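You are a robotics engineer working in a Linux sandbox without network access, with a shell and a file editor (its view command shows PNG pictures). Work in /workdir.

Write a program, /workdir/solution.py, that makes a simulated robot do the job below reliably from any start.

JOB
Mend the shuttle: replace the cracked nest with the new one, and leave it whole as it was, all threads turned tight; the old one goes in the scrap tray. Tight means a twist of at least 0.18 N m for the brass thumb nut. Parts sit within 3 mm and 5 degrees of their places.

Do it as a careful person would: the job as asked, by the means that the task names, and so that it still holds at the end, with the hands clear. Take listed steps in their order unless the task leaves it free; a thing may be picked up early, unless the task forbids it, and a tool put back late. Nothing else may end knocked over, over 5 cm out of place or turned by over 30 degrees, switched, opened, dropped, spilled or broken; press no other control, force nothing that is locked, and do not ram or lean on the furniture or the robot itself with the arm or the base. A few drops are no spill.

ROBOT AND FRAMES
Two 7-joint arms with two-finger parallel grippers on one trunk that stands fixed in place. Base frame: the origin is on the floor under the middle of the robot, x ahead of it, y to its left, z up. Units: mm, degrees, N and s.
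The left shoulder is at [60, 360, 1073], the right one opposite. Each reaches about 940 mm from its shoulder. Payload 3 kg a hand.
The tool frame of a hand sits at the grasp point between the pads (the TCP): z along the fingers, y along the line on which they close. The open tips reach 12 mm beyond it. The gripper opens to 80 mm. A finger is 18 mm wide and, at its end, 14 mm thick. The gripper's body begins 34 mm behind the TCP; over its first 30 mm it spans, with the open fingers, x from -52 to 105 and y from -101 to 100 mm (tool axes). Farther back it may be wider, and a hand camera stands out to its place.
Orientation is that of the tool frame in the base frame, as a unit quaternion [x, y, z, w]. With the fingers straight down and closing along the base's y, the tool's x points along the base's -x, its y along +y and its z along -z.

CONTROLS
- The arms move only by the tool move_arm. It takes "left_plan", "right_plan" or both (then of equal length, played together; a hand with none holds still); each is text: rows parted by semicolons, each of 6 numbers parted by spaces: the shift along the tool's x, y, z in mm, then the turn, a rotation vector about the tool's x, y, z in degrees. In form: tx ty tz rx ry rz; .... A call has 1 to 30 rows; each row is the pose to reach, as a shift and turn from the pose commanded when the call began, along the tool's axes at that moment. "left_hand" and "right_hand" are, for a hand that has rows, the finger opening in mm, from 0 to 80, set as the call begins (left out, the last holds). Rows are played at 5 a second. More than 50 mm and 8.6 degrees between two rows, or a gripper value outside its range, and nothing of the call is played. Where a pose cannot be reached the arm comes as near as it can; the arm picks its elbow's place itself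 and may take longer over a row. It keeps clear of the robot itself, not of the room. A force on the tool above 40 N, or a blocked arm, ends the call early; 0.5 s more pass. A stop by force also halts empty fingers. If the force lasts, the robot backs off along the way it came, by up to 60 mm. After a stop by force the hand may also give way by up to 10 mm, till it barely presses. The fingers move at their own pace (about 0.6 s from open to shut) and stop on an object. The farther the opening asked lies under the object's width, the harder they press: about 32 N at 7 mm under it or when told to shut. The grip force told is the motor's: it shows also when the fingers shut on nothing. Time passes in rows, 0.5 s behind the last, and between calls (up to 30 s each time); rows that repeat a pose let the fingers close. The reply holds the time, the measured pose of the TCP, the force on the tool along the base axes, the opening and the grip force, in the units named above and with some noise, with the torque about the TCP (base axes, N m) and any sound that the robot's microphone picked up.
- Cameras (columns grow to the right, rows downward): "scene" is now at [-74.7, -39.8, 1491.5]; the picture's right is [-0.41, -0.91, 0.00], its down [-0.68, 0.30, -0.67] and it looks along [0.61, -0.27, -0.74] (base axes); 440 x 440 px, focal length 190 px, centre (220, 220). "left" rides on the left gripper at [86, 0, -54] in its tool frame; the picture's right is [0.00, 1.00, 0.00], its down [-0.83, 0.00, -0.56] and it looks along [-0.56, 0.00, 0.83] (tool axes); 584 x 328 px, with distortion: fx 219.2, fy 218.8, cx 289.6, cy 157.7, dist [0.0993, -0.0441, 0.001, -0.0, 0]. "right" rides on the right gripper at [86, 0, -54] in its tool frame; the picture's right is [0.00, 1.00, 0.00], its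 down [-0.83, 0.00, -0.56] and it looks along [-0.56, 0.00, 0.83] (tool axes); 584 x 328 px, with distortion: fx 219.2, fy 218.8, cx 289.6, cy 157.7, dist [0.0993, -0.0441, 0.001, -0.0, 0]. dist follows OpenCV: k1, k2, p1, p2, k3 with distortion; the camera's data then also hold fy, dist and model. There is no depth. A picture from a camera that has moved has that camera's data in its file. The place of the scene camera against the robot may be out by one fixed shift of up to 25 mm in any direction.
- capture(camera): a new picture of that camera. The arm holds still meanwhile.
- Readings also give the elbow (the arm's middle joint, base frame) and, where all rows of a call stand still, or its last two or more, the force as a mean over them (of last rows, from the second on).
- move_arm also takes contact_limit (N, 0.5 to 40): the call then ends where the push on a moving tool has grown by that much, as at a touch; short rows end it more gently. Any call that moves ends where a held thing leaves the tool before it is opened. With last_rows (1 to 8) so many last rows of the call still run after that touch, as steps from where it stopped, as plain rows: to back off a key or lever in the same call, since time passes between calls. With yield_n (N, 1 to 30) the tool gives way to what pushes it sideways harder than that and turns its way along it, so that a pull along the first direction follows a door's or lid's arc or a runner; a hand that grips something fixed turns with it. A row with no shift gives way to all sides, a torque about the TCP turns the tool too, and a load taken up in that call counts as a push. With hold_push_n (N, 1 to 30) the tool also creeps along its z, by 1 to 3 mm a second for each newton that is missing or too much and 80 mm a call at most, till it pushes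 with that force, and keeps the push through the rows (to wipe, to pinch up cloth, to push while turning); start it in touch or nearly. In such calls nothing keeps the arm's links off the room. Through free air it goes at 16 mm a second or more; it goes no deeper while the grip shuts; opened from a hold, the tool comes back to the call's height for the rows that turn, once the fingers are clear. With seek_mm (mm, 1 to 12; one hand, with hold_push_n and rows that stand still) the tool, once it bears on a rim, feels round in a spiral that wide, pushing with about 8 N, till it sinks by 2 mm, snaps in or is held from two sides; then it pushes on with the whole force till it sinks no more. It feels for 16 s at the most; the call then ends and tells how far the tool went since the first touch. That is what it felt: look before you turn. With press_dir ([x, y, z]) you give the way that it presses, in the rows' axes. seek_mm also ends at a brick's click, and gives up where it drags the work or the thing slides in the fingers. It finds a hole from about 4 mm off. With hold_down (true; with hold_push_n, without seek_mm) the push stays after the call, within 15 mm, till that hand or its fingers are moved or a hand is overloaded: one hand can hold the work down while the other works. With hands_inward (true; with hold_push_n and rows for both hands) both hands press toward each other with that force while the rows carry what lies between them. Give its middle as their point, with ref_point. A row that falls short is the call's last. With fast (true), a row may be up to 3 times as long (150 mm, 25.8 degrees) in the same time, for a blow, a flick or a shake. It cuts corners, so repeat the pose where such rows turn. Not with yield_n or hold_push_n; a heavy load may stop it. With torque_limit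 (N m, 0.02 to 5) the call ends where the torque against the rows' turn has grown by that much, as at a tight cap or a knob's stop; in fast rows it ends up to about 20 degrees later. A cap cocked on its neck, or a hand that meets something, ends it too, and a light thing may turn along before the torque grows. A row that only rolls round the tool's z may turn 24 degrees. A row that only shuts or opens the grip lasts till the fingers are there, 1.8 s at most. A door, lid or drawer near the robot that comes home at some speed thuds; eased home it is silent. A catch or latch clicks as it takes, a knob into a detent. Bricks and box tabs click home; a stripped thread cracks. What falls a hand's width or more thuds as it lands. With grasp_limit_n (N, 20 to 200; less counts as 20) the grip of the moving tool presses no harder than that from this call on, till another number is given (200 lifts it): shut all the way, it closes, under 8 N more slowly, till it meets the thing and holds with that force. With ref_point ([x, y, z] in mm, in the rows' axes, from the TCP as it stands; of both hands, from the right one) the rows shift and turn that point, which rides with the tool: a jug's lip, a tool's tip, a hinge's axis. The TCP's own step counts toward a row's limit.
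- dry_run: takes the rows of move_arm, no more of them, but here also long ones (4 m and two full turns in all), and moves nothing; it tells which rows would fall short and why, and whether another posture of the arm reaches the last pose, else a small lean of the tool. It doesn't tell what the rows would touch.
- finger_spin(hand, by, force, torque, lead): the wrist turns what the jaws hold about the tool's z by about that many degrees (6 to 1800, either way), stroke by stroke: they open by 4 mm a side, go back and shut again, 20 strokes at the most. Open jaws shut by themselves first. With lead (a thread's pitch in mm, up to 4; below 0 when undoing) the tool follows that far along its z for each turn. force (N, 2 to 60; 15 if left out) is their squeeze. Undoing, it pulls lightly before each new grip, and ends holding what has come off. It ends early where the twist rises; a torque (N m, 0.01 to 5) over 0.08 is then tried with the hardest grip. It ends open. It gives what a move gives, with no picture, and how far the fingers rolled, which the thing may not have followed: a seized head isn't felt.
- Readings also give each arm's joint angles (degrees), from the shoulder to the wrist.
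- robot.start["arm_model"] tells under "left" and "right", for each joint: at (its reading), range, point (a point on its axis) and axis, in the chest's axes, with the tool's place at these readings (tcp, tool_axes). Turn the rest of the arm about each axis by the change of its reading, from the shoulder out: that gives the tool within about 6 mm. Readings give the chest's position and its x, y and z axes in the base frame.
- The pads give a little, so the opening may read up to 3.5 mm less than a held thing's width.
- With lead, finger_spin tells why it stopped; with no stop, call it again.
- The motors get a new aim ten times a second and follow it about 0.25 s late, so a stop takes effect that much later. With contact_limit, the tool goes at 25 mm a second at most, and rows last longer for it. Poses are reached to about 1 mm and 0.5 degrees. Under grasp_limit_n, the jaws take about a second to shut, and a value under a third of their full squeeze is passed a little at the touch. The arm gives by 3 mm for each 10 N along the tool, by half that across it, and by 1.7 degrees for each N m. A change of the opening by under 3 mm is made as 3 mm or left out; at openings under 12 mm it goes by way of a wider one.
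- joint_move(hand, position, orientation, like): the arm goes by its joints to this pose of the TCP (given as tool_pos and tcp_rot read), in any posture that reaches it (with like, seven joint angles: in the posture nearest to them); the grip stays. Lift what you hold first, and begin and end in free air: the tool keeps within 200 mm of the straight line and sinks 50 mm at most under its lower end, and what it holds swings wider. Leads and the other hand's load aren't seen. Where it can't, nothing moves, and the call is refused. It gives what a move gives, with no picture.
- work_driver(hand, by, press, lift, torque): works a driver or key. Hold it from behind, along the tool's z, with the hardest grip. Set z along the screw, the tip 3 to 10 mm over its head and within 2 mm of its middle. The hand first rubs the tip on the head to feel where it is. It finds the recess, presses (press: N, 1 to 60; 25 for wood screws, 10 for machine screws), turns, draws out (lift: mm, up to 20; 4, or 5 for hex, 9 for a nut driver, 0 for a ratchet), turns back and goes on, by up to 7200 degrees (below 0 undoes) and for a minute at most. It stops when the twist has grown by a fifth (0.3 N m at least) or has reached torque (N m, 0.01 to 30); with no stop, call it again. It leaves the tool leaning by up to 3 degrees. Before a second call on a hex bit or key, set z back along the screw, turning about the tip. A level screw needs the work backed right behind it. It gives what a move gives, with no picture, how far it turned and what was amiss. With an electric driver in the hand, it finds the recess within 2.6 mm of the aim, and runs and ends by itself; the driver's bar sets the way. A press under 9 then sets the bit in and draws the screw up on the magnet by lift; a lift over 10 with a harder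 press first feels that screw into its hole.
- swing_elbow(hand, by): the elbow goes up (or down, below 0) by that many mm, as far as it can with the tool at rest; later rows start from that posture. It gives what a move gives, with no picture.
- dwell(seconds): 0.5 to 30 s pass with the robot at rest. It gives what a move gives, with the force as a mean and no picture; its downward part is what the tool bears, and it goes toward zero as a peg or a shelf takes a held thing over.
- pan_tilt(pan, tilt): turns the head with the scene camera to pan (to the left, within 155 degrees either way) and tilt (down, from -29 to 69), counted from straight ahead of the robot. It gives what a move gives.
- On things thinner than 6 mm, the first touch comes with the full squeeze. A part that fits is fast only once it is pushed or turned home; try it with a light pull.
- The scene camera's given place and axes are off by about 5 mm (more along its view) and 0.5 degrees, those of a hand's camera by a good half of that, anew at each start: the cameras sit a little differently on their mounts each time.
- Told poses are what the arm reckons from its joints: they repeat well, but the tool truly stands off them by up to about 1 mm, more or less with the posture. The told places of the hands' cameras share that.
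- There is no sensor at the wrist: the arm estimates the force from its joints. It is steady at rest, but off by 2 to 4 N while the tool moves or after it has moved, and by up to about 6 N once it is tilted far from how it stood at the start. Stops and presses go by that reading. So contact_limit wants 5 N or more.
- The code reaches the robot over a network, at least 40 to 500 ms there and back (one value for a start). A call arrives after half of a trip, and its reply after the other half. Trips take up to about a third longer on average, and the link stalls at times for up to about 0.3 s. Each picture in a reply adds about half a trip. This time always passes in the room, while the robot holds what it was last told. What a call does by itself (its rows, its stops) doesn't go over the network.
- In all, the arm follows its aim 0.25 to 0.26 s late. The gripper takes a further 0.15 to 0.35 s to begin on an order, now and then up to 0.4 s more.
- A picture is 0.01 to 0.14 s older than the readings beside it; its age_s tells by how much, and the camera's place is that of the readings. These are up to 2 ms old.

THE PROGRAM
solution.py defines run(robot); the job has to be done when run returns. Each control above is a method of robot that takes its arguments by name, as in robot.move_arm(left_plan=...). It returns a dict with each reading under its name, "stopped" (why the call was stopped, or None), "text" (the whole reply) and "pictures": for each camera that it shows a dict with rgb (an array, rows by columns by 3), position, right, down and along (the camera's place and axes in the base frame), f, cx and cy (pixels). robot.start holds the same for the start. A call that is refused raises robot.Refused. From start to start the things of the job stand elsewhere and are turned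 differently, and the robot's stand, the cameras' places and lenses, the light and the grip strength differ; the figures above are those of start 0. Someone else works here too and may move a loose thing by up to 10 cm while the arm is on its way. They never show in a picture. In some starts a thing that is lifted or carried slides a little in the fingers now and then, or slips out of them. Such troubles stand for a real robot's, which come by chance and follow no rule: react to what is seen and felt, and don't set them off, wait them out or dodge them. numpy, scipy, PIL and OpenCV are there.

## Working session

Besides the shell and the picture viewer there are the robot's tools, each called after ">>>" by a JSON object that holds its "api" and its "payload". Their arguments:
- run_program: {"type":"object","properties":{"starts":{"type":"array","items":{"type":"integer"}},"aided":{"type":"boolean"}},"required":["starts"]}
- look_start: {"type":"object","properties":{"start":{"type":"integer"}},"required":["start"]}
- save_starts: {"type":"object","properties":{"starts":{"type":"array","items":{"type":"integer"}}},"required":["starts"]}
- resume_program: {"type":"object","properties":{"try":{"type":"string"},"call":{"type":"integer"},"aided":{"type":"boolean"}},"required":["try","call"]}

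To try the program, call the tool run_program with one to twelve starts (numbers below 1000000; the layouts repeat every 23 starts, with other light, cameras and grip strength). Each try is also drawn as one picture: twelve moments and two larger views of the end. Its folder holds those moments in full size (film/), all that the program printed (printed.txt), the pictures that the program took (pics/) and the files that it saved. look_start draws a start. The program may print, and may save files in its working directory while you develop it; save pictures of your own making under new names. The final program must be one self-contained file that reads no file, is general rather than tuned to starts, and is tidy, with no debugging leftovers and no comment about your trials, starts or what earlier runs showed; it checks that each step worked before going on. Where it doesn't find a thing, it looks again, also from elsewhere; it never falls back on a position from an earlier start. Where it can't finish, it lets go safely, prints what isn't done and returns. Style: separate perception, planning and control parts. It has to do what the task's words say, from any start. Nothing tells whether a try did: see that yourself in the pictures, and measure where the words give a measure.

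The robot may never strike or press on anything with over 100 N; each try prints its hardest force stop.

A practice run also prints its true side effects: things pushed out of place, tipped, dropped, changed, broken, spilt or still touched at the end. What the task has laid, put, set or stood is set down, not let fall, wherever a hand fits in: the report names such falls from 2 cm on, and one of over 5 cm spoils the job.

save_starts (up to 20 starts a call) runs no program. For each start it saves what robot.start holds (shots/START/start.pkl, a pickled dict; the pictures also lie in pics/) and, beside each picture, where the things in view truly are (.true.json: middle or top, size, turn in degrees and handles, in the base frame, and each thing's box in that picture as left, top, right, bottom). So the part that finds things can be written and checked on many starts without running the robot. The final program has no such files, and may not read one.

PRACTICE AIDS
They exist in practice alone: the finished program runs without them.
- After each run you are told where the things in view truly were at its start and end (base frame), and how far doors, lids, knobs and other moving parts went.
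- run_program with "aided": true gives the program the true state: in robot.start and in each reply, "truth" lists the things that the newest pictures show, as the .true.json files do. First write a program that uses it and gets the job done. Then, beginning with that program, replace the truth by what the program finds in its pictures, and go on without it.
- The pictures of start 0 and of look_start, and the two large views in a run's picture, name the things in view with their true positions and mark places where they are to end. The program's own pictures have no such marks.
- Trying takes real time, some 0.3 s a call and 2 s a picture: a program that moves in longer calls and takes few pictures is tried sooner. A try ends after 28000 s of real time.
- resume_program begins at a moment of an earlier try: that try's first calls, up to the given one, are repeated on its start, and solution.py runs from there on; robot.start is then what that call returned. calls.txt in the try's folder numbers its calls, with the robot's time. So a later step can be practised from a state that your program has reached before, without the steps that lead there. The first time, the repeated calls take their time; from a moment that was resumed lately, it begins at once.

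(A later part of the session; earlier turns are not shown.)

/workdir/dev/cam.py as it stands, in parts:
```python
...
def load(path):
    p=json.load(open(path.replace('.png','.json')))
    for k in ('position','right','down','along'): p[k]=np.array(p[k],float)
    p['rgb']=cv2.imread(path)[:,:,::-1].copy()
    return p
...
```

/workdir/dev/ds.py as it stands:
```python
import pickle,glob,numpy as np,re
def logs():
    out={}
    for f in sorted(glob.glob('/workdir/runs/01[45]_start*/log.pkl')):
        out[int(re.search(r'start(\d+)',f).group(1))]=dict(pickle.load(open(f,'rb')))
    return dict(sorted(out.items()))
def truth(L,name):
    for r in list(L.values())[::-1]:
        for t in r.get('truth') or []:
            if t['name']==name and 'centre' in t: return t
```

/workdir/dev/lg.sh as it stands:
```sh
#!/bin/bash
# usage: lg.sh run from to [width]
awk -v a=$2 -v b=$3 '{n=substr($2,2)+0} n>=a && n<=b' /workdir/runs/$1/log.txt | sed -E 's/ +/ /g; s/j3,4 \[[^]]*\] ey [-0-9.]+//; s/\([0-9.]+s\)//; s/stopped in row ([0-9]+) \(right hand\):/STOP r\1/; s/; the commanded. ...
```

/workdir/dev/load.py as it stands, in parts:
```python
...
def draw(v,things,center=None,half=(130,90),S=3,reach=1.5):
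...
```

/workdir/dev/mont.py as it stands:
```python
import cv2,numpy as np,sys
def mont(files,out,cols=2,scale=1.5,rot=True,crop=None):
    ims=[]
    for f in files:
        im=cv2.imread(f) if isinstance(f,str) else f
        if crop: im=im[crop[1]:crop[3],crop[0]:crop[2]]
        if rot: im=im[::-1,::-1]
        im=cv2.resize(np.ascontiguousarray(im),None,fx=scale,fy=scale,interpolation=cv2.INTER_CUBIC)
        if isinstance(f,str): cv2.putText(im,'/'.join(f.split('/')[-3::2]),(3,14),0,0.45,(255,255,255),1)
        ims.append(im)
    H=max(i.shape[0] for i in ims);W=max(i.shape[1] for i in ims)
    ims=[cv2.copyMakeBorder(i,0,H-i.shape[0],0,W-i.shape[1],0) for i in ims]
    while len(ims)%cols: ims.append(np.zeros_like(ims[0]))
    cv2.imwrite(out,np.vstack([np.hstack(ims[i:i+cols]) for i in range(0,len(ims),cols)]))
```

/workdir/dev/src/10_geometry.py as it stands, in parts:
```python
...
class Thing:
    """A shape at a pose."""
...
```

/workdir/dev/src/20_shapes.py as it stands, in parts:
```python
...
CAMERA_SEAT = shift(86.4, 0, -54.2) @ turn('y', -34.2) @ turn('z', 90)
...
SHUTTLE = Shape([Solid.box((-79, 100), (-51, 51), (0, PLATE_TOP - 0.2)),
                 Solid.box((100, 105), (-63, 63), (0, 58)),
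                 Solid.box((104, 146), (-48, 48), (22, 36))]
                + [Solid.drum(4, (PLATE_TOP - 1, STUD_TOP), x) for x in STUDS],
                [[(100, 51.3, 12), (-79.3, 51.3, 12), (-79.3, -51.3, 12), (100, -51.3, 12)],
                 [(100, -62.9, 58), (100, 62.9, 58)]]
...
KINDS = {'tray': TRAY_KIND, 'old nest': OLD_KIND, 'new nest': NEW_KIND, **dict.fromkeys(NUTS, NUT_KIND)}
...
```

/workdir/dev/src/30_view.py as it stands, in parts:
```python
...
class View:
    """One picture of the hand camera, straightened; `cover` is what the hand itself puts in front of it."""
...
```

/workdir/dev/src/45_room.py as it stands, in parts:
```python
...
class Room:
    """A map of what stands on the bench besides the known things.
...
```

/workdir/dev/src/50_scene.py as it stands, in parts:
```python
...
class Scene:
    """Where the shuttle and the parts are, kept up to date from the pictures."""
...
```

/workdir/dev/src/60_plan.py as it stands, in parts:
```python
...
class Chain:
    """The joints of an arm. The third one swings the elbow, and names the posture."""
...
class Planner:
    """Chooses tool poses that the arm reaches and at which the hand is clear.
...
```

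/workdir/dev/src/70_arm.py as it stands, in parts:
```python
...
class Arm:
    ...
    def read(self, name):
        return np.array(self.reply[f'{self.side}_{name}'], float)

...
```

```bash
cd /workdir && cat dev/src/40_find.py | sed -n 60,190p; cat tmp/t8.py | head -40; cat dev/load.py
```

```text
def find_shuttle(views, seated):
    """The shuttle's pose, from two level brass nuts on an olive nest; None if the views do not show it."""
    def olive(pose):
        top = carry(pose @ NEST_SEAT, list(itertools.product((-20, -8, 8, 20), (-14, 14), [NEST_DROP])))
        return sum(view.look_up(view.colours['olive'], view.project(top)).sum() for view in views)

    guesses = [shift(*(a + b) / 2) @ turn('z', heading(b - a)) @ shift(z=-NUT_SEATS[0][2, 3] - 2)
               for a, b in itertools.combinations(brass_points(views), 2)
               if abs(np.linalg.norm(b - a) - np.ptp(STUDS)) < 8 and abs(a[2] - b[2]) < 10]
    fits = [fit_shuttle(views, guess @ turn('z', end), seated, (), (5, 5, 8, 4), (5.0, 4.0, 3.0, 2.0, 1.5))
            for guess in sorted(guesses, key=olive, reverse=True)[:3] for end in (0, 180)]
    pose, share = max(fits, key=lambda fit: fit[1], default=(None, 0))
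    return pose if share > 0.45 else None


Sighting = collections.namedtuple('Sighting', 'thing grade')
SURE, LIKELY, POSSIBLE = 0.8, 0.66, 0.45


def best_of(sightings):
    return max(sightings, key=lambda sighting: sighting.grade, default=Sighting(None, 0.0))


class Search:
    """Looks for a part in some views, by its colour and its edges, among other things that are known."""

    def __init__(self, kind, views, others, room):
        self.kind, self.views, self.others, self.room = kind, views, others, room
        alike = [other for other in others if kind.shape is NUT and other.shape is NUT]
        self.votes = []
        for view in views:
            blind = ~view.framed | view.outline(view.cover + alike, 1)
            known, mat = view.outline(others, 1), view.colours['mat']
            self.votes.append(np.select([blind, view.colours[kind.colour], known, mat],
                                        [0.0, 1.0, -0.1, -1.0], -0.3).astype(np.float32))

    def tally(self, pose):
        """How well the part's colour fills its outline at this pose."""
        patches = [view.patch([Thing(self.kind.shape, pose)]) for view in self.views]
        return sum((votes[window] * mask).sum() for votes, (window, mask) in zip(self.votes, patches))

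    def visible(self, thing, view):
        """Pixels in which the view should show the part, and how much of it is in sight."""
        points, eye = carry(thing.pose, thing.shape.core), view.eye()[:3, 3]
        pixels = view.project(points)
        seen = view.look_up(view.framed, pixels)
        for hider in view.cover + self.others:
            seen &= ~hider.hides(eye, points)
        return pixels[seen], seen.mean()

    def climb(self, pose, axes, steps=(8.0, 4.0, 2.0, 1.0)):
        """Shift and turn the part till its colour fills it best; axes are rows of a shift and a turn."""
        best = self.tally(pose)
        for step in steps:
            for _ in range(8):
                poses = [self.changed(pose, sign * step * axis) for axis in axes for sign in (-1, 1)]
                tallies = [self.tally(other) for other in poses]
                if max(tallies) <= best + 1:
                    break
                pose, best = poses[int(np.argmax(tallies))], max(tallies)
        return pose

    @staticmethod
    def changed(pose, change):
        return shift(*pose[:3, 3]) @ nudge(change) @ shift(*-pose[:3, 3]) @ pose

    def settle(self, pose, axes, spread):
        """Fit the part's edges from this pose, and grade the result from 0 to 1."""
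        def placed(p):
            return Thing(self.kind.shape, self.changed(pose, p @ axes))

        fit, share = fit_edges(lambda p: [(view, view.eye(), placed(p), view.cover + self.others)
                                          for view in self.views], np.zeros(len(axes)), spread)
        thing = placed(fit)
        return Sighting(thing, np.sqrt(share * self.colour_grade(thing)))

    def colour_grade(self, thing):
        """High where the views show the part's colour at its place."""
        own = np.concatenate([view.look_up(votes > 0, self.visible(thing, view)[0])
                              for view, votes in zip(self.views, self.votes)])
        return min(own.mean() / 0.7, 1.0) if len(own) > 0.2 * len(thing.shape.core) else 0.0

    def refine(self, pose, free=False):
        """The best sighting near a pose: with the part lying as it does, or free to tilt and rise."""
        axes = np.diag([1.0, 1, 1, 2, 2, 2])
        if free:
            return best_of(self.settle(start, axes, [3, 3, 3, 4, 4, 4]) for start in (pose, self.climb(pose, axes)))
        thing, grade = best_of(self.settle(start, axes[[0, 1, 2, 5]], [3, 3, 0.7, 2])
                               for start in (pose, self.climb(pose, axes[[0, 1, 5]])))
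        return Sighting(thing.moved(shift(z=pose[2, 3] - thing.at[2])), grade)

    def footings(self, pixel, height, free):
        """Where a part may stand whose middle, so high above its foot, shows at the pixel."""
        for level in self.room.bench + FLOORS:
            for x, y, _ in self.views[-1].onto_level(pixel, level + height):
                below, above = np.min([other.gap([[x, y, level - 2], [x, y, level + 2]]) for other in self.others], 0)
                if free or (level == self.room.bench or below < 0) and above > 0:
                    yield shift(x, y, level)

    def anywhere(self, free=False, near=None):
        """The best sighting, standing on something level or (free) on or against anything, maybe near a place."""
        shape, found = self.kind.shape, []
        for rest, pixel in itertools.product(self.kind.rests, blobs(self.votes[-1] > 0, 40)):
            places = [place for place in self.footings(pixel, 0.6 * Thing(shape, rest).highest(), free)
                      if self.room.bears(Thing(shape, place @ rest))
                      and (near is None or np.linalg.norm(place[:2, 3] - near[:2]) < 70)]
            poses = [place @ turn('z', yaw) @ rest for place in places for yaw in self.kind.yaws]
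            for pose in sorted(poses, key=self.tally)[-self.kind.guesses:]:
                if self.colour_grade(Thing(shape, pose)) > 0.45:
                    thing, grade = self.refine(pose, free)
                    if max(self.visible(thing, view)[1] for view in self.views) > 0.6:
                        found.append(Sighting(thing, grade * (1 if tilt_of(thing.pose) < 20 else 0.96)))
        return best_of(found)

    def in_hand(self, pose):
        """The sighting of a held part, which may have slid and turned between the pads."""
        x, y, z = self.views[-1].tool[:3, :3].T
        axes = np.array([np.r_[x, 0, 0, 0], np.r_[z, 0, 0, 0], np.r_[0, 0, 0, 2 * y],
                         np.r_[y, 0, 0, 0], np.r_[0, 0, 0, 2 * x], np.r_[0, 0, 0, 2 * z]])
        spread = [3, 3, 3, 0.3, 0.3, 0.3]
        best = self.settle(pose, axes, spread)
        if best.grade < SURE:
            starts = [self.changed(pose, np.array(change) @ axes[:3])
                      for change in itertools.product(range(-9, 10, 3), range(-3, 13, 3), range(-15, 16, 3))]
            starts = sorted(starts, key=self.tally)[-24:] + [self.climb(pose, axes[:3], (4.0, 2.0, 1.0))]
            best = best_of([best, *(self.settle(start, axes, spread) for start in starts)])
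        return best
exec(open('dev/load.py').read())
import json
S=pickle.load(open('tmp/shuttles.pkl','rb')); R=pickle.load(open('tmp/rooms.pkl','rb'))
cam=Camera(); cam.error,cam.cast,pose=S[0]; room=Room.__new__(Room); room.__dict__=R[0][1]
def pic(run,n,op):
    f=f'runs/{run:03d}_start0/pics/{n:03d}_right'; j=json.load(open(f+'.json')); j['rgb']=cv2.imread(f+'.png')[:,:,::-1]
    return View(j,told(j)@inverse(CAMERA_SEAT),op,cam)
sh=Thing(SHUTTLE,pose); tray=Thing(TRAY,R[0][2]['tray']); nest=Thing(NEST,pose@NEST_SEAT)
def nut(x,y): return Thing(NUT,shift(x,y,pose[2,3]+11.8))
if __name__=='__main__':
  ims=[]
  for run,ns,ops,oth,exp in ((7,[70],[40],[Thing(NUT,pose@NUT_SEATS[1])],(660,-280)),(7,[115],[27],[],(660,-280)),(7,[135],[40],[nut(660,-280)],(660,-200)),(7,[138],[56],[nut(660,-200)],(660,-280)),(7,[138],[56],[nut(660,-280)],(660,-200)),(9,[183],[44],[nut(660,-200)],(659,-280)),
        (9,[189],[0],[nut(660,-200)],(686,-325)),(9,[191],[44],[nut(660,-200)],(686,-325)),(9,[189,191],[0,44],[nut(660,-200)],(686,-325)),(7,[135,138],[40,56],[nut(660,-280)],(660,-200))):
    V=[pic(run,n,o) for n,o in zip(ns,ops)]
    if ns==[115]: V[0].cover.append(Thing(NUT,V[0].tool@shift(z=3)@turn('x',180)))
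    se=Search(NUT_KIND,V,[sh,tray,nest]+oth,room)
    for free in ([False,True] if len(V)>1 else [False]):
        t0=time.time(); th,g=se.anywhere(free); print(ns,free,'g %.2f'%g,th.at,'tilt',round(tilt_of(th.pose)),exp,'%.1fs'%(time.time()-t0),end=' | ')
    for rest in NUT_KIND.rests:
        print('%.2f'%max(se.refine(shift(*th.at[:2],pose[2,3])@turn('z',y)@rest).grade for y in range(0,360,30)),end=' ')
    print(); ims.append(draw(V[-1],[th],th.at,(35,30),6))
  for run,n in ((7,49),(7,56),(7,61),(7,63),(7,115),(7,122),(7,126),(7,128),(9,187),(9,196),(9,199),(9,205)):
    v=pic(run,n,27); h=shift(z=3)@turn('x',180 if n<190 else 0)
    th,g=Search(NUT_KIND,[v],[sh,nest],room).in_hand(v.tool@h@nudge([2,0,-2,0,5,0])); h=inverse(v.tool)@th.pose
    print(run,n,'g %.2f'%g,h[:3,3],h[:3,2], 'tcp z',v.tool[2,3].round(1)); ims.append(draw(v,[th],th.at,(35,30),6))
  for n,k in ((143,OLD_KIND),(145,OLD_KIND),(149,OLD_KIND),(151,OLD_KIND),(164,NEW_KIND),(166,NEW_KIND),(168,NEW_KIND),(170,NEW_KIND)):
    v=pic(7,n,40); h=shift(z=3.5)@turn('x',180)
    th,g=Search(k,[v],[sh,tray],room).in_hand(v.tool@h@nudge([4,0,-3,0,6,0])); h=inverse(v.tool)@th.pose
    print(n,'g %.2f'%g,h[:3,3],h[:3,2],h[:3,0], 'tcp',v.tool[:3,3]); ims.append(cv2.resize(draw(v,[th],(v.tool@[35,0,0,1])[:3],(105,90),3),(420,360)))
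  v=pic(7,157,52); print(Search(OLD_KIND,[v],[sh,tray],room).refine(shift(716,0,736)).grade)
  mont(ims,'tmp/m0.png',cols=6,scale=.78,rot=False)
import sys,glob,pickle,time
sys.path.insert(0,'/workdir/dev')
for _f in sorted(glob.glob('/workdir/dev/src/*.py')): exec(compile(open(_f).read(),_f,'exec'))
from ds import logs,truth
from mont import mont
np.set_printoptions(precision=2,suppress=True,linewidth=220)
def told(p):
    T=np.eye(4); R=np.c_[p['right'],p['down'],p['along']]; U,_,V=np.linalg.svd(R); T[:3,:3]=U@V; T[:3,3]=p['position']; return T
OPENS={'nut90':44,'nut0':44,'new':64,'shut':0}
def views(L,cam,tags):
    return [View(L[t]['pictures']['right'],told(L[t]['pictures']['right'])@inverse(CAMERA_SEAT),OPENS.get(t,80),cam) for t in tags]
def draw(v,things,center=None,half=(130,90),S=3,reach=1.5):
    im=cv2.resize((255*(v.rgb[:,:,::-1]/255)**.8).astype(np.uint8),None,fx=S,fy=S,interpolation=cv2.INTER_CUBIC)
    for th in things:
        idx,n,e,c=v.trace(th,v.eye(),[o for o in things if o is not th]+v.cover,reach); px=v.project(carry(th.pose,th.shape.points[idx]))
        for p,q,w in zip(px,e,c):
            cv2.circle(im,tuple(np.round((p+.5)*S-.5).astype(int)),1,(255,0,255) if w>.3 and np.linalg.norm(p-q)<.7 else (0,0,255) if w>.3 else (255,255,0),-1)
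    if center is not None:
        u,w=(v.project(np.array(center,float))*S).clip(-500,2500).astype(int); im=cv2.copyMakeBorder(im,2000,2000,2000,2000,0)
        im=im[w+2000-half[1]*S:w+2000+half[1]*S,u+2000-half[0]*S:u+2000+half[0]*S]
    return np.ascontiguousarray(im[::-1,::-1])
```

```bash
cd /workdir && cat > dev/shot.py <<'EOF'
exec(open('/workdir/dev/load.py').read())
import json
def shots(run):
    d=pickle.load(open(f'/workdir/runs/{run}/shots.pkl','rb'))
    fs=sorted(glob.glob(f'/workdir/runs/{run}/pics/*_right.json'))
    room=Room.__new__(Room); room.__dict__=dict(d['room']); room.gaps=room.gaps.astype(np.float32)
    return d,fs,room
_C={}
def shot(run,n,before=False):
    """scene (after or before picture n) and its view"""
    if run not in _C: _C[run]=shots(run)
    d,fs,room=_C[run]
    k=[s['n'] for s in d['shots']].index(n); s=d['shots'][k]; q=d['shots'][k-1] if before else s
    best=None
    eye=(s['tool']@CAMERA_SEAT)
    cands=[(np.linalg.norm(np.array(json.load(open(f))['position'])-eye[:3,3]),f) for f in fs]
    near=[f for e,f in cands if e<1.0]
    f=near[0] if len(near)==1 else fs[len(fs)-len(d['shots'])+k] if fs[len(fs)-len(d['shots'])+k] in near else min(cands)[1]
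    j=json.load(open(f)); j['rgb']=cv2.imread(f[:-5]+'.png')[:,:,::-1]
    sc=Scene(); sc.camera.error,sc.camera.cast=s['error'],s['cast']; sc.room=room
    sc.shuttle=Thing(SHUTTLE,q['shuttle']); sc.parts={m:Thing(KINDS[m].shape,p) for m,p in q['parts'].items()}
    sc.mounted,sc.held,sc.hold,sc.missing=set(q['mounted']),q['held'],q['hold'],dict(q['missing'])
    return sc,View(j,s['tool'],s['opening'],sc.camera)
def planner(run,sc):
    d,_,room=_C[run]
    if not hasattr(room,'grid'):
        room.grid=room.make_grid() if hasattr(room,'make_grid') else None
    return Planner(Chain(d['start'],'right'),sc)
def show(run,ns,out='tmp/m0.png',cols=2,S=2,scale=.7):
    ims=[]
    for n in ns:
        sc,v=shot(run,n); th=list(sc.parts.values())+([Thing(KINDS[sc.held].shape,v.tool@sc.hold)] if sc.held else [])
        ims.append(draw(v,th,S=S))
    mont(ims,out,cols=cols,scale=scale,rot=False)
EOF
cat dev/src/45_room.py | sed -n 1,60p; python - <<'EOF'
exec(open('/workdir/dev/shot.py').read())
show('022_start17',[131,134,137,148],scale=.6)
EOF
```

```text
# =============================================================================
# Perception: the free room over the bench
# =============================================================================

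def mat_mask(view, things):
    """The large patches of bare mat in a view."""
    mat = view.colours['mat'] & ~view.outline(things + view.cover, 1)
    mat = cv2.morphologyEx(mat.astype(np.uint8), cv2.MORPH_OPEN, np.ones((3, 3), np.uint8))
    _, labels, stats, _ = cv2.connectedComponentsWithStats(mat)
    areas = np.r_[0, stats[1:, cv2.CC_STAT_AREA]]
    return (areas > max(0.03 * areas.max(), 300))[labels]


class Room:
    """A map of what stands on the bench besides the known things.

    Wherever a view shows the mat, nothing is in the way of that ray. What stands
    behind the mat is taken to lean back no less than the instruction card, a wall
    rises at the mat's right edge, and all else that was not seen counts as taken.
    """

    CELL, CARD_SLOPE = 6.0, 2.75

    def __init__(self, views, things, centre):
        self.bench = centre[2]
        self.origin = centre - [330, 480, 0]
        self.grid = self.origin + self.CELL * np.moveaxis(np.indices((115, 160, 56)), 0, -1)
        self.wall = self._find_wall(views, things, centre)
        heights = self._carve(views, things)
        bare = ndimage.binary_closing(heights == 0, iterations=2)
        self.to_bare = ndimage.distance_transform_edt(~bare, self.CELL)
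        self.to_bare[[0, -1], :] = self.to_bare[:, [0, -1]] = np.inf
        self.to_clutter = ndimage.distance_transform_edt(bare, self.CELL)

        x = self.grid[:, :, 0, 0]
        first, last = np.where(bare, x, np.inf).min(0), np.where(bare, x, -np.inf).max(0)
        heights = np.where(x > last, np.minimum(heights, self.CARD_SLOPE * (x - last)), heights)
        front = np.percentile(first[np.isfinite(first)], 50)
        heights[bare | (x < front + self.CELL) | (self.wall_gap(self.grid[:, :, 0]) < MAT_RIM + 2 * self.CELL)] = 0
        self.heights = heights
        taken = self.grid[..., 2] - self.bench + self.CELL <= heights[..., None]
        self.gaps = (ndimage.distance_transform_edt(~taken, self.CELL) - self.CELL).astype(np.float32)

    def _find_wall(self, views, things, centre):
        """The wall's plane, from the longest edge of the mat's outline that faces right."""
        rim = np.vstack([view.onto_level(np.argwhere(mat_mask(view, things))[:, ::-1], self.bench) for view in views])
        rim = rim[np.abs(rim - centre).max(1) < 480, :2]
        hull = ConvexHull(rim)
        lengths = np.linalg.norm(np.diff(rim[hull.simplices], axis=1)[:, 0], axis=1)
        edge = hull.equations[np.argmax(lengths * (hull.equations[:, 1] < -0.8))]
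        return np.r_[-edge[:2], 0, MAT_RIM - edge[2]]

    def _carve(self, views, things):
        """For each cell, the height from which the views show it to be free."""
        points = self.grid.reshape(-1, 3)
        free, hidden, foreign = np.zeros((3, len(points)), bool)
        for view in views:
            pixels = view.project(points)
```

View /workdir/tmp/m0.png

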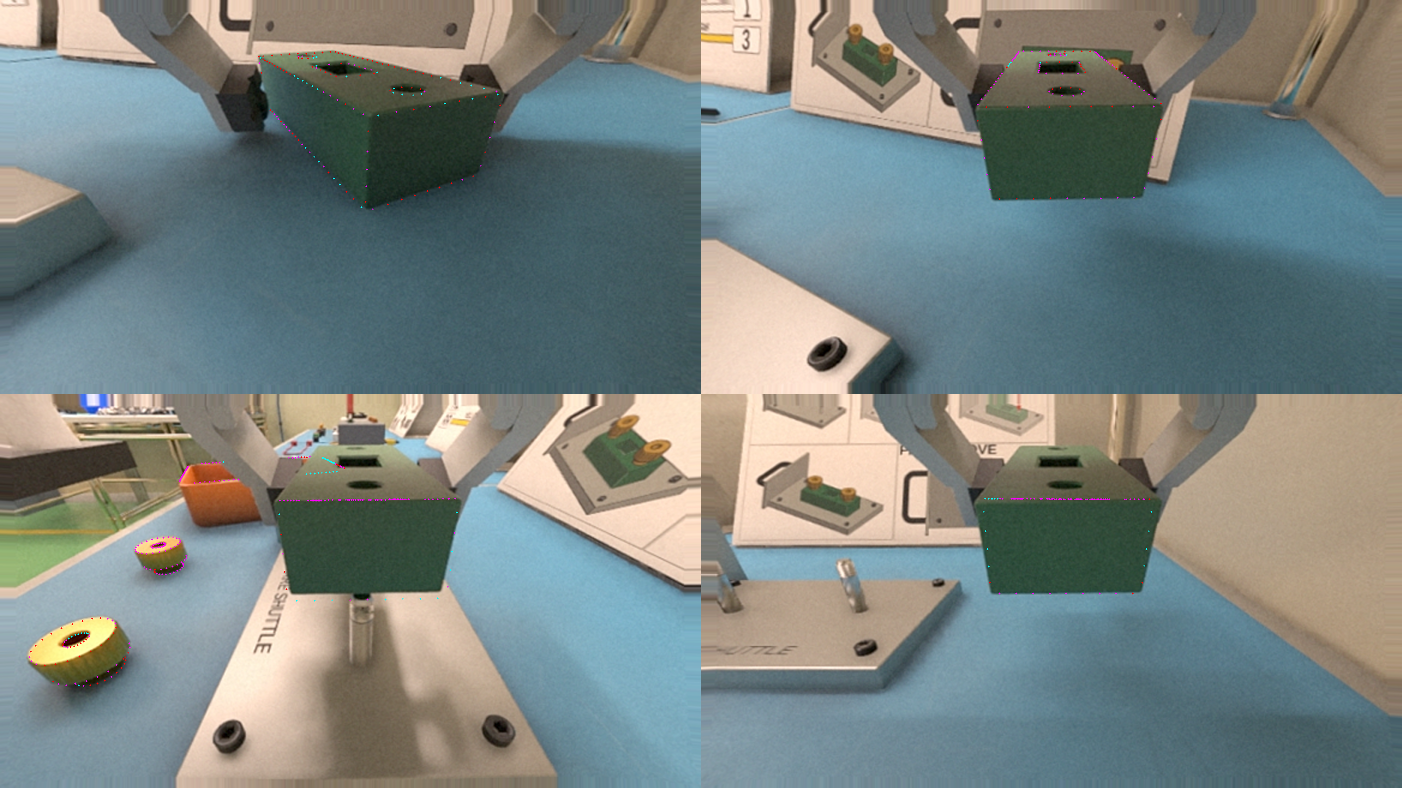

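```bash
cd /workdir && cat dev/src/30_view.py; sed -n 110,216p dev/src/10_geometry.py
```

```text
# =============================================================================
# Perception: pictures and model fitting
# =============================================================================

class Camera:
    """What is learnt about the hand camera: its true seat on the hand, and its colour cast."""

    def __init__(self):
        self.error = np.zeros(6)
        self.cast = None

    def seat(self, error=None):
        return CAMERA_SEAT @ nudge(self.error if error is None else error)


class View:
    """One picture of the hand camera, straightened; `cover` is what the hand itself puts in front of it."""

    def __init__(self, picture, tool, opening, camera):
        self.tool, self.opening, self.camera = tool, opening, camera
        self.focal = np.array([picture['f'], picture.get('fy', picture['f'])], float)
        self.centre = np.array([picture['cx'], picture['cy']], float)
        lens = np.array([[self.focal[0], 0, self.centre[0]], [0, self.focal[1], self.centre[1]], [0, 0, 1]])
        rgb = np.asarray(picture['rgb'], np.float32)
        self.height, self.width = rgb.shape[:2]
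        u, v = cv2.initUndistortRectifyMap(lens, np.asarray(picture.get('dist', np.zeros(5)), float),
                                           None, lens, (self.width, self.height), cv2.CV_32FC1)
        self.rgb = cv2.remap(rgb, u, v, cv2.INTER_CUBIC, borderMode=cv2.BORDER_REPLICATE).clip(0, 255)
        self.framed = (u > 1) & (u < self.width - 2) & (v > 1) & (v < self.height - 2)
        self.smooth = cv2.GaussianBlur(self.rgb, (0, 0), 0.6)
        self.colours = self._sort_colours()
        self.cover = [finger.moved(tool) for finger in fingers_at(opening)]

    def _sort_colours(self):
        """Masks of the colours that matter, by hue, with the blue mat as the reference for white."""
        level = np.log(self.smooth + 4)
        chroma = np.dstack([level[..., 0] - level[..., 1], level[..., 1] - level[..., 2]])
        if self.camera.cast is None:
            blue = (chroma[..., 0] < -0.12) & (chroma.sum(2) < -0.25) & (chroma[..., 1] < 0.05)
            blue &= self.smooth[..., 1] > 40
            if blue.mean() > 0.04:
                self.camera.cast = np.median(chroma[blue], axis=0) - MAT_CHROMA
        if self.camera.cast is not None:
            chroma = chroma - self.camera.cast
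        hue = np.degrees(np.arctan2(chroma[..., 1], chroma[..., 0])) % 360
        strength = np.hypot(chroma[..., 0], chroma[..., 1])
        masks = {name: (hue > low) & (hue < high) & (strength > least) & self.framed
                 for name, (low, high, least) in HUES.items()}
        blues = self.smooth[..., 2]
        masks['mat'] = masks['blue'] & (blues > 0.62 * np.median(blues[masks['blue']] if masks['blue'].any() else 0))
        return masks

    def eye(self, error=None):
        """The camera's pose in the base frame."""
        return self.tool @ self.camera.seat(error)

    def project(self, points, eye=None):
        local = carry(inverse(self.eye() if eye is None else eye), points)
        return local[..., :2] / np.maximum(local[..., 2:], 1.0) * self.focal + self.centre

    def rays(self, pixels):
        """The directions, in the base frame, in which pixels look."""
        local = np.c_[(np.reshape(pixels, (-1, 2)) - self.centre) / self.focal, np.ones(np.size(pixels) // 2)]
        return local @ self.eye()[:3, :3].T

    def onto_level(self, pixels, z):
        """Where the rays through pixels meet a level plane; those that do not are left out."""
        origin, rays = self.eye()[:3, 3], self.rays(pixels)
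        rays = rays[rays[:, 2] < -0.1]
        return origin + rays * (z - origin[2]) / rays[:, 2:]

    def look_up(self, mask, pixels):
        """A mask's values at the pixels; False outside the picture."""
        u, v = np.round(pixels.clip(-1, 9999)).astype(int).T
        inside = (u >= 0) & (u < self.width) & (v >= 0) & (v < self.height)
        return inside & mask[v.clip(0, self.height - 1), u.clip(0, self.width - 1)]

    def patch(self, things):
        """The window of the picture in which the things lie, and the mask of them in it."""
        eye, hulls = self.eye(), []
        for thing in things:
            for solid in thing.shape.solids:
                corners = carry(thing.pose, solid.corners)
                if ((corners - eye[:3, 3]) @ eye[:3, 2]).min() > 5:
                    pixels = np.round(self.project(corners, eye).clip(-4000, 4000) * 8).astype(np.int32)
                    hulls.append(cv2.convexHull(pixels)[:, 0])
        every = np.vstack(hulls or [np.zeros((1, 2), np.int32)]) // 8
        size = np.array([self.width, self.height], np.int32)
        low = every.min(0).clip(0, size - 1)
        high = (every.max(0) + 2).clip(low + 1, size)
        mask = np.zeros((high - low)[::-1], np.uint8)
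        for hull in hulls:
            cv2.fillConvexPoly(mask, (hull - 8 * low).astype(np.int32), 1, cv2.LINE_8, 3)
        return np.s_[low[1]:high[1], low[0]:high[0]], mask

    def outline(self, things, grow=0):
        """The mask of the pixels that the things cover."""
        whole = np.zeros((self.height, self.width), np.uint8)
        window, mask = self.patch(things)
        whole[window] = mask
        return cv2.dilate(whole, np.ones((2 * grow + 1,) * 2, np.uint8)) > 0

    def trace(self, thing, eye, hiders, reach):
        """Search across the thing's visible lines for edges in the picture.

        Gives the numbers of the model points, the unit normals of their lines,
        the pixels of the edges and how clear each edge is (0 to 1).
        """
        points = carry(thing.pose, thing.shape.points)
        pixels = self.project(points, eye)
        along = self.project(points + thing.shape.tangents @ thing.pose[:3, :3].T * 0.1, eye) - pixels
        seen = self.look_up(self.framed, pixels)
        for hider in [thing, *hiders]:
            seen &= ~hider.hides(eye[:3, 3], points)
        index = np.flatnonzero(seen)
        if not len(index):
            return index, np.zeros((0, 2)), np.zeros((0, 2)), np.zeros(0)
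        pixels, along = pixels[index], along[index]
        along /= np.linalg.norm(along, axis=1, keepdims=True) + 1e-9
        normals = along[:, ::-1] * [-1, 1]

        steps = np.arange(-np.ceil(2 * reach) - 2, np.ceil(2 * reach) + 3) / 2
        profile = 0
        for side in (-1, 0, 1):
            grid = (pixels + side * along)[:, None] + steps[:, None] * normals[:, None]
            profile = profile + cv2.remap(self.smooth, grid.astype(np.float32), None, cv2.INTER_LINEAR) / 3
        rise = np.linalg.norm(profile[:, 2:] - profile[:, :-2], axis=2)
        middle, steps = rise[:, 1:-1], steps[2:-2]
        peaks = (middle >= rise[:, :-2]) & (middle > rise[:, 2:])
        best = (np.sqrt(middle) * peaks * np.exp(-(steps / reach) ** 2)).argmax(1)
        rows = np.arange(len(index))
        before, peak, after = (rise[rows, best + k] for k in range(3))
        offset = steps[best] + 0.25 * (after - before) / np.maximum(2 * peak - before - after, 1e-6)
        contrast = peak / (np.linalg.norm(profile[rows, best + 2], axis=1) + 40)
        clear = np.clip((contrast - 0.015) / 0.05, 0, 1) * peaks[rows, best]
        return index, normals, pixels + np.clip(offset, -reach - 1, reach + 1)[:, None] * normals, clear


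def fit_edges(model, start, spread, reaches=(4.0, 3.0, 2.0, 1.5)):
    """Adjust parameters till the model's lines lie on edges in the pictures.

    model(parameters) lists (view, camera pose, thing, things that may hide it);
    spread tells how far each parameter may be from its start. Gives the
    parameters and the share of the visible model points that found their edge.
    """
    start, spread = np.asarray(start, float), np.asarray(spread, float)
    now, share = start.copy(), 0.0
    for reach in reaches:
        traces = [view.trace(thing, eye, hiders, reach) for view, eye, thing, hiders in model(now)]
        clear = np.concatenate([trace[3] for trace in traces])
        if len(clear) < 8:
            return start, 0.0

        def misses(parameters):
            return np.concatenate([
                ((view.project(carry(thing.pose, thing.shape.points[index]), eye) - edges) * normals).sum(1)
                for (view, eye, thing, _), (index, normals, edges, _) in zip(model(parameters), traces)])

        miss = misses(now)
        slopes = np.array([(misses(now + 0.01 * step) - miss) / 0.01 for step in np.diag(spread)]).T
        for scale in (0.6 * reach, 0.4 * reach, 0.3 * reach):
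            weighted = slopes.T * clear / (1 + (miss / scale) ** 2)
            step = -np.linalg.solve(weighted @ slopes + np.eye(len(now)), weighted @ miss + (now - start) / spread)
            now, miss = now + step * spread, miss + slopes @ step
        share = float(np.mean(np.sqrt(clear) * np.exp(-(miss / 1.0) ** 2)))
    return now, share


def blobs(mask, least, most=8):
    """The middles of the largest patches of a mask."""
    closed = cv2.morphologyEx(mask.astype(np.uint8), cv2.MORPH_CLOSE, np.ones((3, 3), np.uint8))
    _, _, stats, middles = cv2.connectedComponentsWithStats(closed)
    areas = stats[1:, cv2.CC_STAT_AREA]
    return [middles[1 + i] for i in np.argsort(-areas)[:most] if areas[i] >= least]
    return [tool_pose(c[:3], *c[3:]) for c in np.linspace(a, b, count + 1)[1:]]


class Solid:
    """A convex body, given by its corners."""

    def __init__(self, corners):
        self.corners = np.asarray(corners, float)
        self.planes = np.unique(ConvexHull(self.corners).equations.round(5), axis=0)

    @classmethod
    def box(cls, xs, ys, zs):
        return cls(list(itertools.product(xs, ys, zs)))

    @classmethod
    def drum(cls, radius, zs, x=0.0, y=0.0):
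        return cls(np.vstack([ring(radius, z, x, y, 16)[:-1] for z in zs]))

    def surface(self, spacing):
        """Points all over the body's faces."""
        points = [self.corners]
        for a, b, c in self.corners[ConvexHull(self.corners).simplices]:
            count = int(np.linalg.norm([a - b, b - c, c - a], axis=1).max() / spacing) + 1
            points.append([a + ((b - a) * i + (c - a) * j) / count
                           for i in range(count + 1) for j in range(count + 1 - i)])
        points = np.vstack(points)
        kept = np.unique(np.round(points / spacing), axis=0, return_index=True)[1]
        return np.vstack([self.corners, points[kept]])

    def gap(self, points):
        """Distance of the points from the body (a lower bound; below zero inside)."""
        return (points @ self.planes[:, :3].T + self.planes[:, 3]).max(-1)

    def hides(self, eye, points, skin=0.5):
        """Whether the body, less a thin skin, lies between the eye and each point."""
        near = self.planes[:, :3] @ eye + self.planes[:, 3] + skin
        slope = (points - eye) @ self.planes[:, :3].T
        cross = -near / np.where(np.abs(slope) < 1e-9, 1e-9, slope)
        enter = np.where(slope < -1e-9, cross, 0.0).max(1)
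        leave = np.where(slope > -1e-9, cross, 1.0).min(1)
        return enter < np.minimum(leave, 1.0)


class Shape:
    """Convex bodies, and the lines on them that show as edges in a picture."""

    def __init__(self, solids, lines=(), spacing=4.0):
        self.solids = list(solids)
        self.corners = np.vstack([solid.corners for solid in self.solids])
        points, tangents = [np.zeros((0, 3))], [np.zeros((0, 3))]
        for line in lines:
            for a, b in zip(line[:-1], line[1:]):
                a, b = np.asarray(a, float), np.asarray(b, float)
                length = np.linalg.norm(b - a)
                count = max(1, int(length / spacing))
                points.append(a + np.outer((np.arange(count) + 0.5) / count, b - a))
                tangents.append(np.tile((b - a) / length, (count, 1)))
        self.points, self.tangents = np.vstack(points), np.vstack(tangents)

    def surface(self):
        return np.vstack([solid.surface(np.clip(np.ptp(solid.corners, axis=0).min() / 4, 6, 18))
                          for solid in self.solids])

    def core(self):
        """Points that lie well inside the shape's outline from any side."""
        return np.vstack([0.75 * solid.surface(np.ptp(solid.corners, axis=0).max() / 12) + 0.25 * solid.corners.mean(0)
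                          for solid in self.solids])


class Thing:
    """A shape at a pose."""

    def __init__(self, shape, pose):
        self.shape, self.pose = shape, pose

    @property
    def at(self):
        return self.pose[:3, 3]

    def moved(self, pose):
        return Thing(self.shape, pose @ self.pose)

    def gap(self, points):
        local = carry(inverse(self.pose), points)
        return np.min([solid.gap(local) for solid in self.shape.solids], axis=0)

    def hides(self, eye, points):
        back = inverse(self.pose)
        eye, points = carry(back, eye), carry(back, points)
        return np.any([solid.hides(eye, points) for solid in self.shape.solids], axis=0)

    def lowest(self):
        return carry(self.pose, self.shape.corners)[:, 2].min()

    def highest(self):
        return carry(self.pose, self.shape.corners)[:, 2].max()

    def settled(self):
        """The thing as it comes to rest, when let go, on the nearest of its sides."""
        side = np.abs(self.pose[2, :3]).argmax()
        up = self.pose[:3, side] * np.sign(self.pose[2, side])
        tip = np.eye(4)
        tip[:3, :3] = Rotation.align_vectors([[0, 0, 1]], [up])[0].as_matrix()
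        level = self.moved(shift(*self.at) @ tip @ shift(*-self.at))
        return level.moved(shift(z=self.lowest() - level.lowest()))
```

```bash
cd /workdir && python - <<'EOF'
exec(open('/workdir/dev/shot.py').read())
ims=[]
for run,n in (('022_start9',233),('022_start9',144),('022_start9',131),('022_start4',109)):
    sc,v=shot(run,n); th=list(sc.parts.values())+([Thing(KINDS[sc.held].shape,v.tool@sc.hold)] if sc.held else [])
    ims.append(draw(v,th,S=2))
mont(ims,'tmp/m0.png',cols=2,scale=.6,rot=False)
EOF
dev/lg.sh 022_start17 255 272 150 | grep -v " m[0-9]"; dev/lg.sh 022_start4 112 128 170
```

```text
 544.0 #257 . observe brass 0.93  ERR second nut [ 0.1 -1.5 -0. ] 
 550.0 #260 . in_hand 0.91 [-0.1 -0.1 2.4] axis [ 0.4 0.1 -57.3] 
 550.0 #260 . observe orange 0.88, olive 0.87  ERR old nest [20.5 46.8 0.1] ERR second nut [ 0.6 -1.3 0.5] 
 553.5 #262 . in_hand 0.93 [ 0.1 -0.1 2.2] axis [ 0.1 0.1 -57.3] 
 553.5 #262 . observe shuttle 0.75 [ 770. -246.1 720.3] h89.9 t0.0  ERR old nest [20.5 46.8 0.1] ERR second nut [ 0.4 -1.5 0.6] 
 560.5 #267 . touch_down 0.7 
 570.6 #271 SCRAP old nest
 570.6 #271 PICK_UP old nest
 570.6 #271 . grasp old nest [701.5 10.8 742.1] [18.9 -0. 0. ] off [0. 0. 6.] op 57 
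 572.3 #272 PRINT Trouble: STOP r2 the force on the tool passed its limit at 40 N (the readings are from after the stop)
 572.3 #272 BACK_OFF
 240.7 #112 m15 -> [ 599.6 -236. 820.7] [-55. -0.1 -0.1] w 80.0 g 0.0 F [-0.5, -1.6, 1.2] Tz 0.06  
 240.7 #113 . anywhere brass 0.91 [ 607.5 -247.9 726.2] h140.0 t180.0 
 240.7 #113 . observe green 0.88, brass 0.92 
 240.7 #113 . anywhere brass 0.88 [ 607.4 -247.5 726.2] h120.0 t180.0 
 240.7 #113 . identify second nut [ 607.4 -247.5 726.2] h120.0 t180.0 
 240.7 #113 SCRAP old nest
 240.7 #113 PICK_UP old nest
 240.7 #113 . grasp old nest [ 769.8 -294.2 750.3] [-89.9 -0. -0. ] off [0. 0. 6.] op 57 
 245.1 #114 m6 hand=57.0 -> [ 769.9 -294.3 805. ] [-89.8 0.3 -0. ] w 56.8 g 0.0 F [-1.6, 0.1, 0.3] Tz 0.09  
 245.1 #115 . observe shuttle 0.74 [ 769.8 -294.7 720.4] h90.0 t0.0, green 0.94, brass 0.93, brass 0.84 
 245.1 #115 . grasp old nest [ 769.8 -294.7 750.4] [-90. -0. -0.] off [0. 0. 6.] op 57 
 246.8 #116 m1 hand=57.0 -> [ 769.7 -294.9 805. ] [-89.8 -0.2 -0.1] w 56.8 g 0.0 F [0.1, 0.6, -0.3] Tz 0.11  
 249.8 #117 m2 contact_limit=8 -> [ 769.9 -294.4 750.8] [-89.8 -0.2 -0.1] w 56.8 g 0.0 F [-0.4, -0.7, 1.0] Tz 0.11  
 249.8 #118 . observe shuttle 0.69 [ 769.7 -294.6 720.1] h90.1 t0.0, green 0.94, brass 0.90 
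 252.0 #119 m2 hand=0.0 -> [ 769.9 -294.5 750.5] [-89.8 -0.2 -0.1] w 39.6 g 33.6 F [-1.3, -1.1, -0.3] Tz 0.09  
 255.0 #120 m2 contact_limit=15 -> [ 769.8 -294.7 805.7] [-89.8 -0.2 -0.1] w 39.6 g 34.1 F [1.1, 0.1, -0.8] Tz -0.08  
 255.0 #121 . in_hand 0.90 [-0.2 -0.1 6.7] axis [ 0.2 0. -57.3] 
 255.0 #121 . observe shuttle 0.87 [ 769.5 -294.8 720. ] h89.9 t0.0, green 0.93, brass 0.92, brass 0.88 
 255.0 #121 SET_DOWN
 259.9 #122 m16 -> [671.8 -56.2 791.3] [10.3 0.3 -0.3] w 39.6 g 33.6 F [0.0, 0.2, -0.4] Tz 0.04  
 259.9 #123 . in_hand 0.92 [-0.1 -0. 6.6] axis [ 0.2 -0. -57.3] 
 259.9 #123 . observe orange 0.89 
 261.4 #124 m1 -> [671.6 -58.3 791.1] [ 9.3 0.4 -0.3] w 39.6 g 33.7 F [-0.7, -0.5, 0.0] Tz -0.05  
 265.5 #125 m10 contact_limit=6 -> [671.9 -57.8 742.7] [ 9.2 -0.3 0. ] w 39.6 g 34.6 F [-0.5, -0.5, 1.3] Tz 0.15  STOP r9 the force on the tool changed by as much as was 
 265.5 #125 . touch_down -0.2 
 266.9 #126 m1 hand=51.6 -> [670.9 -57.8 742.6] [ 9.2 0.2 -0.1] w 51.6 g 0.0 F [0.8, 0.2, -0.2] Tz 0.0  
 269.9 #127 m2 contact_limit=15 -> [670.5 -58.2 797.3] [ 9.2 0.2 -0.1] w 51.6 g 0.0 F [0.2, -0.3, -0.7] Tz -0.14  
 269.9 #128 . observe orange 0.93, olive 0.87 
 269.9 #128 FIT new nest
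 269.9 #128 PICK_UP new nest
 269.9 #128 . grasp None 
 269.9 #128 . grasp new nest [ 859.2 -231.2 747.2] [-113.9 40. -0. ] off [-0.4 0. 19.2] op 50 
```

View /workdir/tmp/m0.png

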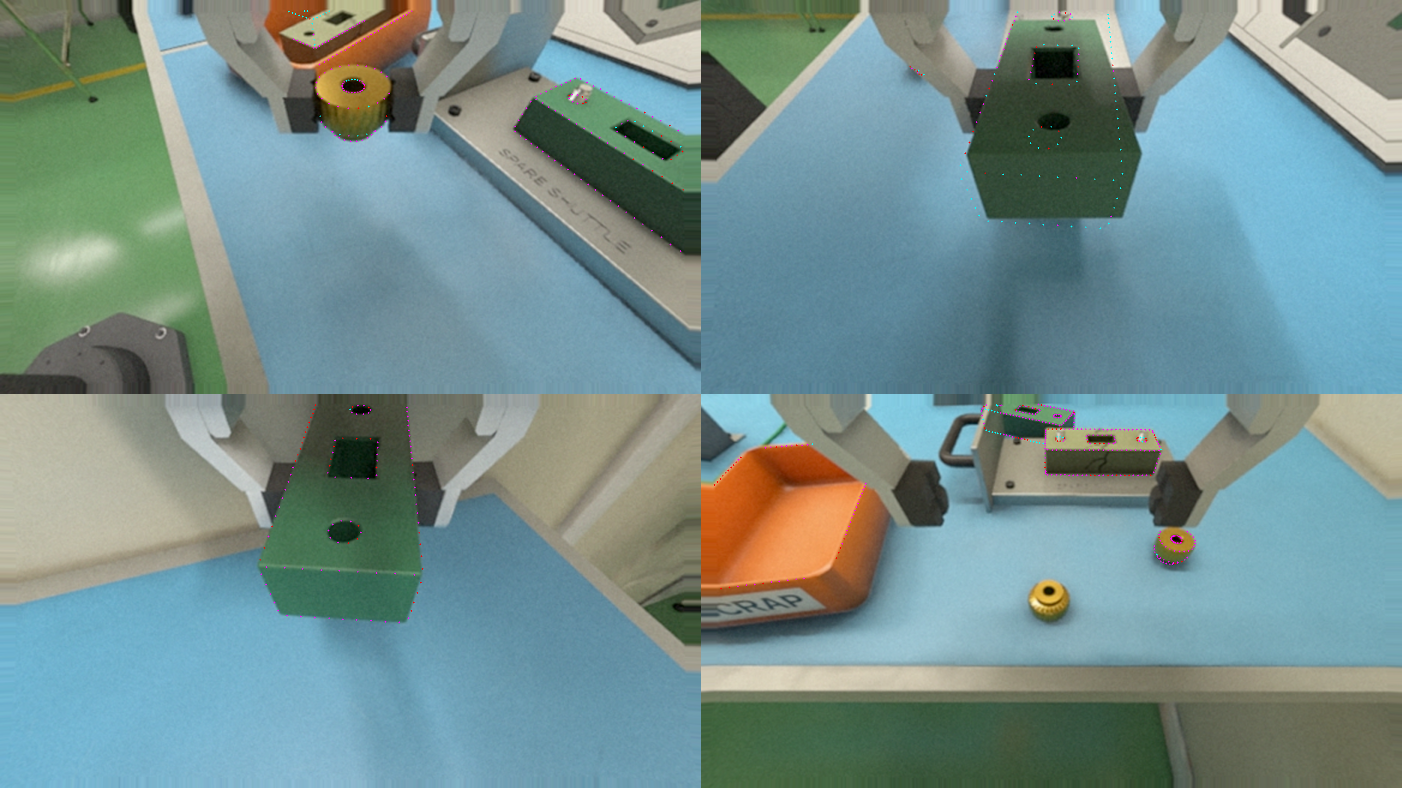

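```bash
cd /workdir && dev/lg.sh 022_start9 112 121 170| grep -v " m[0-9]"; dev/lg.sh 022_start9 226 232 200 | grep -v " m[0-9]";  dev/lg.sh 022_start9 246 262 200; grep -n "ERR old" runs/022_start17/log.txt | cut -c1-50,100-330 | sed -n 25,40p
```

```text
 247.8 #113 . in_hand 0.89 [0.4 0. 5.7] axis [ 0.8 -0.1 -57.3] 
 247.8 #113 . observe shuttle 0.76 [ 769.9 -244.6 719.8] h90.1 t0.0, brass 0.92, brass 0.96  ERR new nest [-1.3 -3.4 0. ] 
 247.8 #113 SET_DOWN
 255.4 #116 . in_hand 0.92 [0.7 0. 5.6] axis [ 0.5 -0. -57.3] 
 255.4 #116 . observe  ERR new nest [-1.3 -3.4 0. ] 
 261.1 #118 . touch_down -0.0 
 265.6 #121 . observe orange 0.95, olive 0.91  ERR new nest [-1.3 -3.4 0. ] 
 265.6 #121 FIT new nest
 265.6 #121 PICK_UP new nest
 265.6 #121 . grasp new nest [ 703.2 -467.6 735. ] [-108.6 -0. -0. ] off [-12. 0. 3.] op 80 
 488.4 #227 . anywhere olive 0.00 None 
 488.4 #227 . observe olive 0.79, brass 0.85 ERR old nest [18.9 47.7 0. ] 
 488.4 #227 . grasp second nut [ 637.9 -184.1 734.9] [60. -0. -0.] off [0. 0. 3.] op 44 
 493.5 #230 . observe brass 0.90 ERR old nest [18.9 47.7 0. ] 
 527.4 #246 m16 hand=57.0 -> [734.3 22.4 797.2] [21.4 0.1 0.1] w 57.0 g 0.1 F [-1.2, -1.0, -1.6] Tz 0.04  stops so far: 1, the hardest at 40 N
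 527.4 #247 . observe orange 0.93, olive 0.93  
 527.4 #247 . grasp old nest [715.2 -25.7 742. ] [21.3 -0. -0. ] off [0. 0. 6.] op 50 
 530.1 #248 m3 hand=50.0 -> [715.3 -25.7 797.3] [21.3 0.1 -0. ] w 50.0 g 0.1 F [-0.1, 2.4, -0.1] Tz -0.01  stops so far: 1, the hardest at 40 N
 530.1 #249 . observe orange 0.97, olive 0.92  
 530.1 #249 . grasp old nest [714.9 -25.5 748. ] [21.3 -0. -0. ] off [ 0. 0. 12.] op 57 
 532.4 #250 m1 hand=57.0 -> [715.3 -25.6 803.2] [21.3 0.1 -0. ] w 57.0 g 0.0 F [-0.9, 0.8, -2.3] Tz 0.07  stops so far: 1, the hardest at 40 N
 535.4 #251 m2 contact_limit=8 -> [714.3 -24.7 748.3] [21.3 0.1 -0. ] w 57.0 g 0.1 F [-0.8, -0.4, -1.2] Tz -0.06  stops so far: 1, the hardest at 40 N
 535.4 #252 . observe orange 0.99, olive 0.88  
 538.3 #253 m2 hand=0.0 -> [714.4 -24.7 748.4] [21.3 -0. -0. ] w 39.6 g 33.7 F [-0.4, 0.0, -1.7] Tz -0.03  stops so far: 1, the hardest at 40 N
 541.3 #254 m2 contact_limit=15 -> [714.7 -25. 803.3] [21.4 0.1 -0. ] w 39.6 g 33.3 F [-1.1, 2.2, -3.2] Tz -0.01  stops so far: 1, the hardest at 40 N
 541.3 #255 . in_hand 0.91 [-0.2 0. 12.6] axis [ 0.5 -0.1 -57.3] 
 541.3 #255 . observe  
 541.3 #255 SET_DOWN
 543.4 #256 m3 -> [700.4 -33.6 796.9] [34.6 0.3 -0.3] w 39.6 g 34.1 F [0.1, 0.5, -0.4] Tz -0.03  stops so far: 1, the hardest at 40 N
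 543.4 #257 . in_hand 0.94 [-0.2 0. 12.6] axis [ 0.5 0. -57.3] 
 543.4 #257 . observe orange 0.96 
 545.2 #258 m1 -> [702.4 -33.3 796.6] [34.6 0.3 -0.3] w 39.6 g 34.1 F [-1.8, 0.5, -1.9] Tz 0.02  stops so far: 1, the hardest at 40 N
 549.1 #259 m10 contact_limit=6 -> [702.9 -32.1 748.7] [34.6 0.2 -0.1] w 39.6 g 33.6 F [-1.1, -0.1, 1.2] Tz 0.15  stops so far: 1, the hardest at 40 N | STOP r8 the force on the tool changed by as muc
 549.1 #259 . touch_down 0.0 
 550.5 #260 m1 hand=51.6 -> [702. -32.7 748.9] [34.5 0.6 0.4] w 51.6 g 0.1 F [-0.4, 0.8, 0.3] Tz 0.15  stops so far: 1, the hardest at 40 N
 553.7 #261 m2 contact_limit=15 -> [701.9 -32.8 804.1] [34.5 0.6 0.4] w 51.6 g 0.0 F [-0.5, 1.3, -2.0] Tz -0.04  stops so far: 1, the hardest at 40 N
 553.7 #262 . observe orange 0.92, olive 0.91 
 553.7 #262 TIGHTEN second nut
271: 423.5 #199    . observe brass 0.91, brass 0.9.5  0.1] (0.1s)
275: 428.9 #202    . observe  ERR tray [-3.5  6.3 
278: 431.8 #204    . observe shuttle 0.77 [ 770.  3] ERR old nest [ 0.9 -1.5  0.1] ERR first nut [ 0.4 -1.7  0.6] (0.1s)
343: 550.0 #260    . observe orange 0.88, olive 0.  0.1] ERR second nut [ 0.6 -1.3  0.5] (0.1s)
346: 553.5 #262    . observe shuttle 0.75 [ 770.  ERR old nest [20.5 46.8  0.1] ERR second nut [ 0.4 -1.5  0.6] (0.0s)
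372: 581.9 #278    . observe orange 0.94, olive 0.  0.1] (0.1s)
376: 586.8 #281    . observe orange 0.93, olive 0.2 -1.4  0.1] (0.1s)
385: 599.1 #287    . observe orange 0.90 ERR tray )
388: 604.7 #289    . observe orange 0.96 ERR tray .1s)
391: 607.0 #291    . observe orange 0.92 ERR tray .1s)
397: 617.0 #296    . observe orange 0.91, olive 0.0.6  0.1] (0.1s)
400: 621.4 #298    . observe shuttle 0.75 [ 770.2 7 ERR tray [-2.2  2.2  0.3] ERR old nest [ 1.4 -1.   0.1] (0.1s)
446: 717.6 #340    . observe orange 0.89, olive 0.0.6 -1.3  0.4] ERR second nut [ 0.6 -1.3  0.4] ERR old nest [ 1.4 -0.5  0.1] (0.1s)
448: 720.5 #342    . observe shuttle 0.87 [ 770.3   0.7] ERR first nut [ 0.2 -1.3  0.7] ERR second nut [ 0.4 -1.3  0.7] ERR old nest [ 1.4 -0.5  0.1] (0.1s)
```

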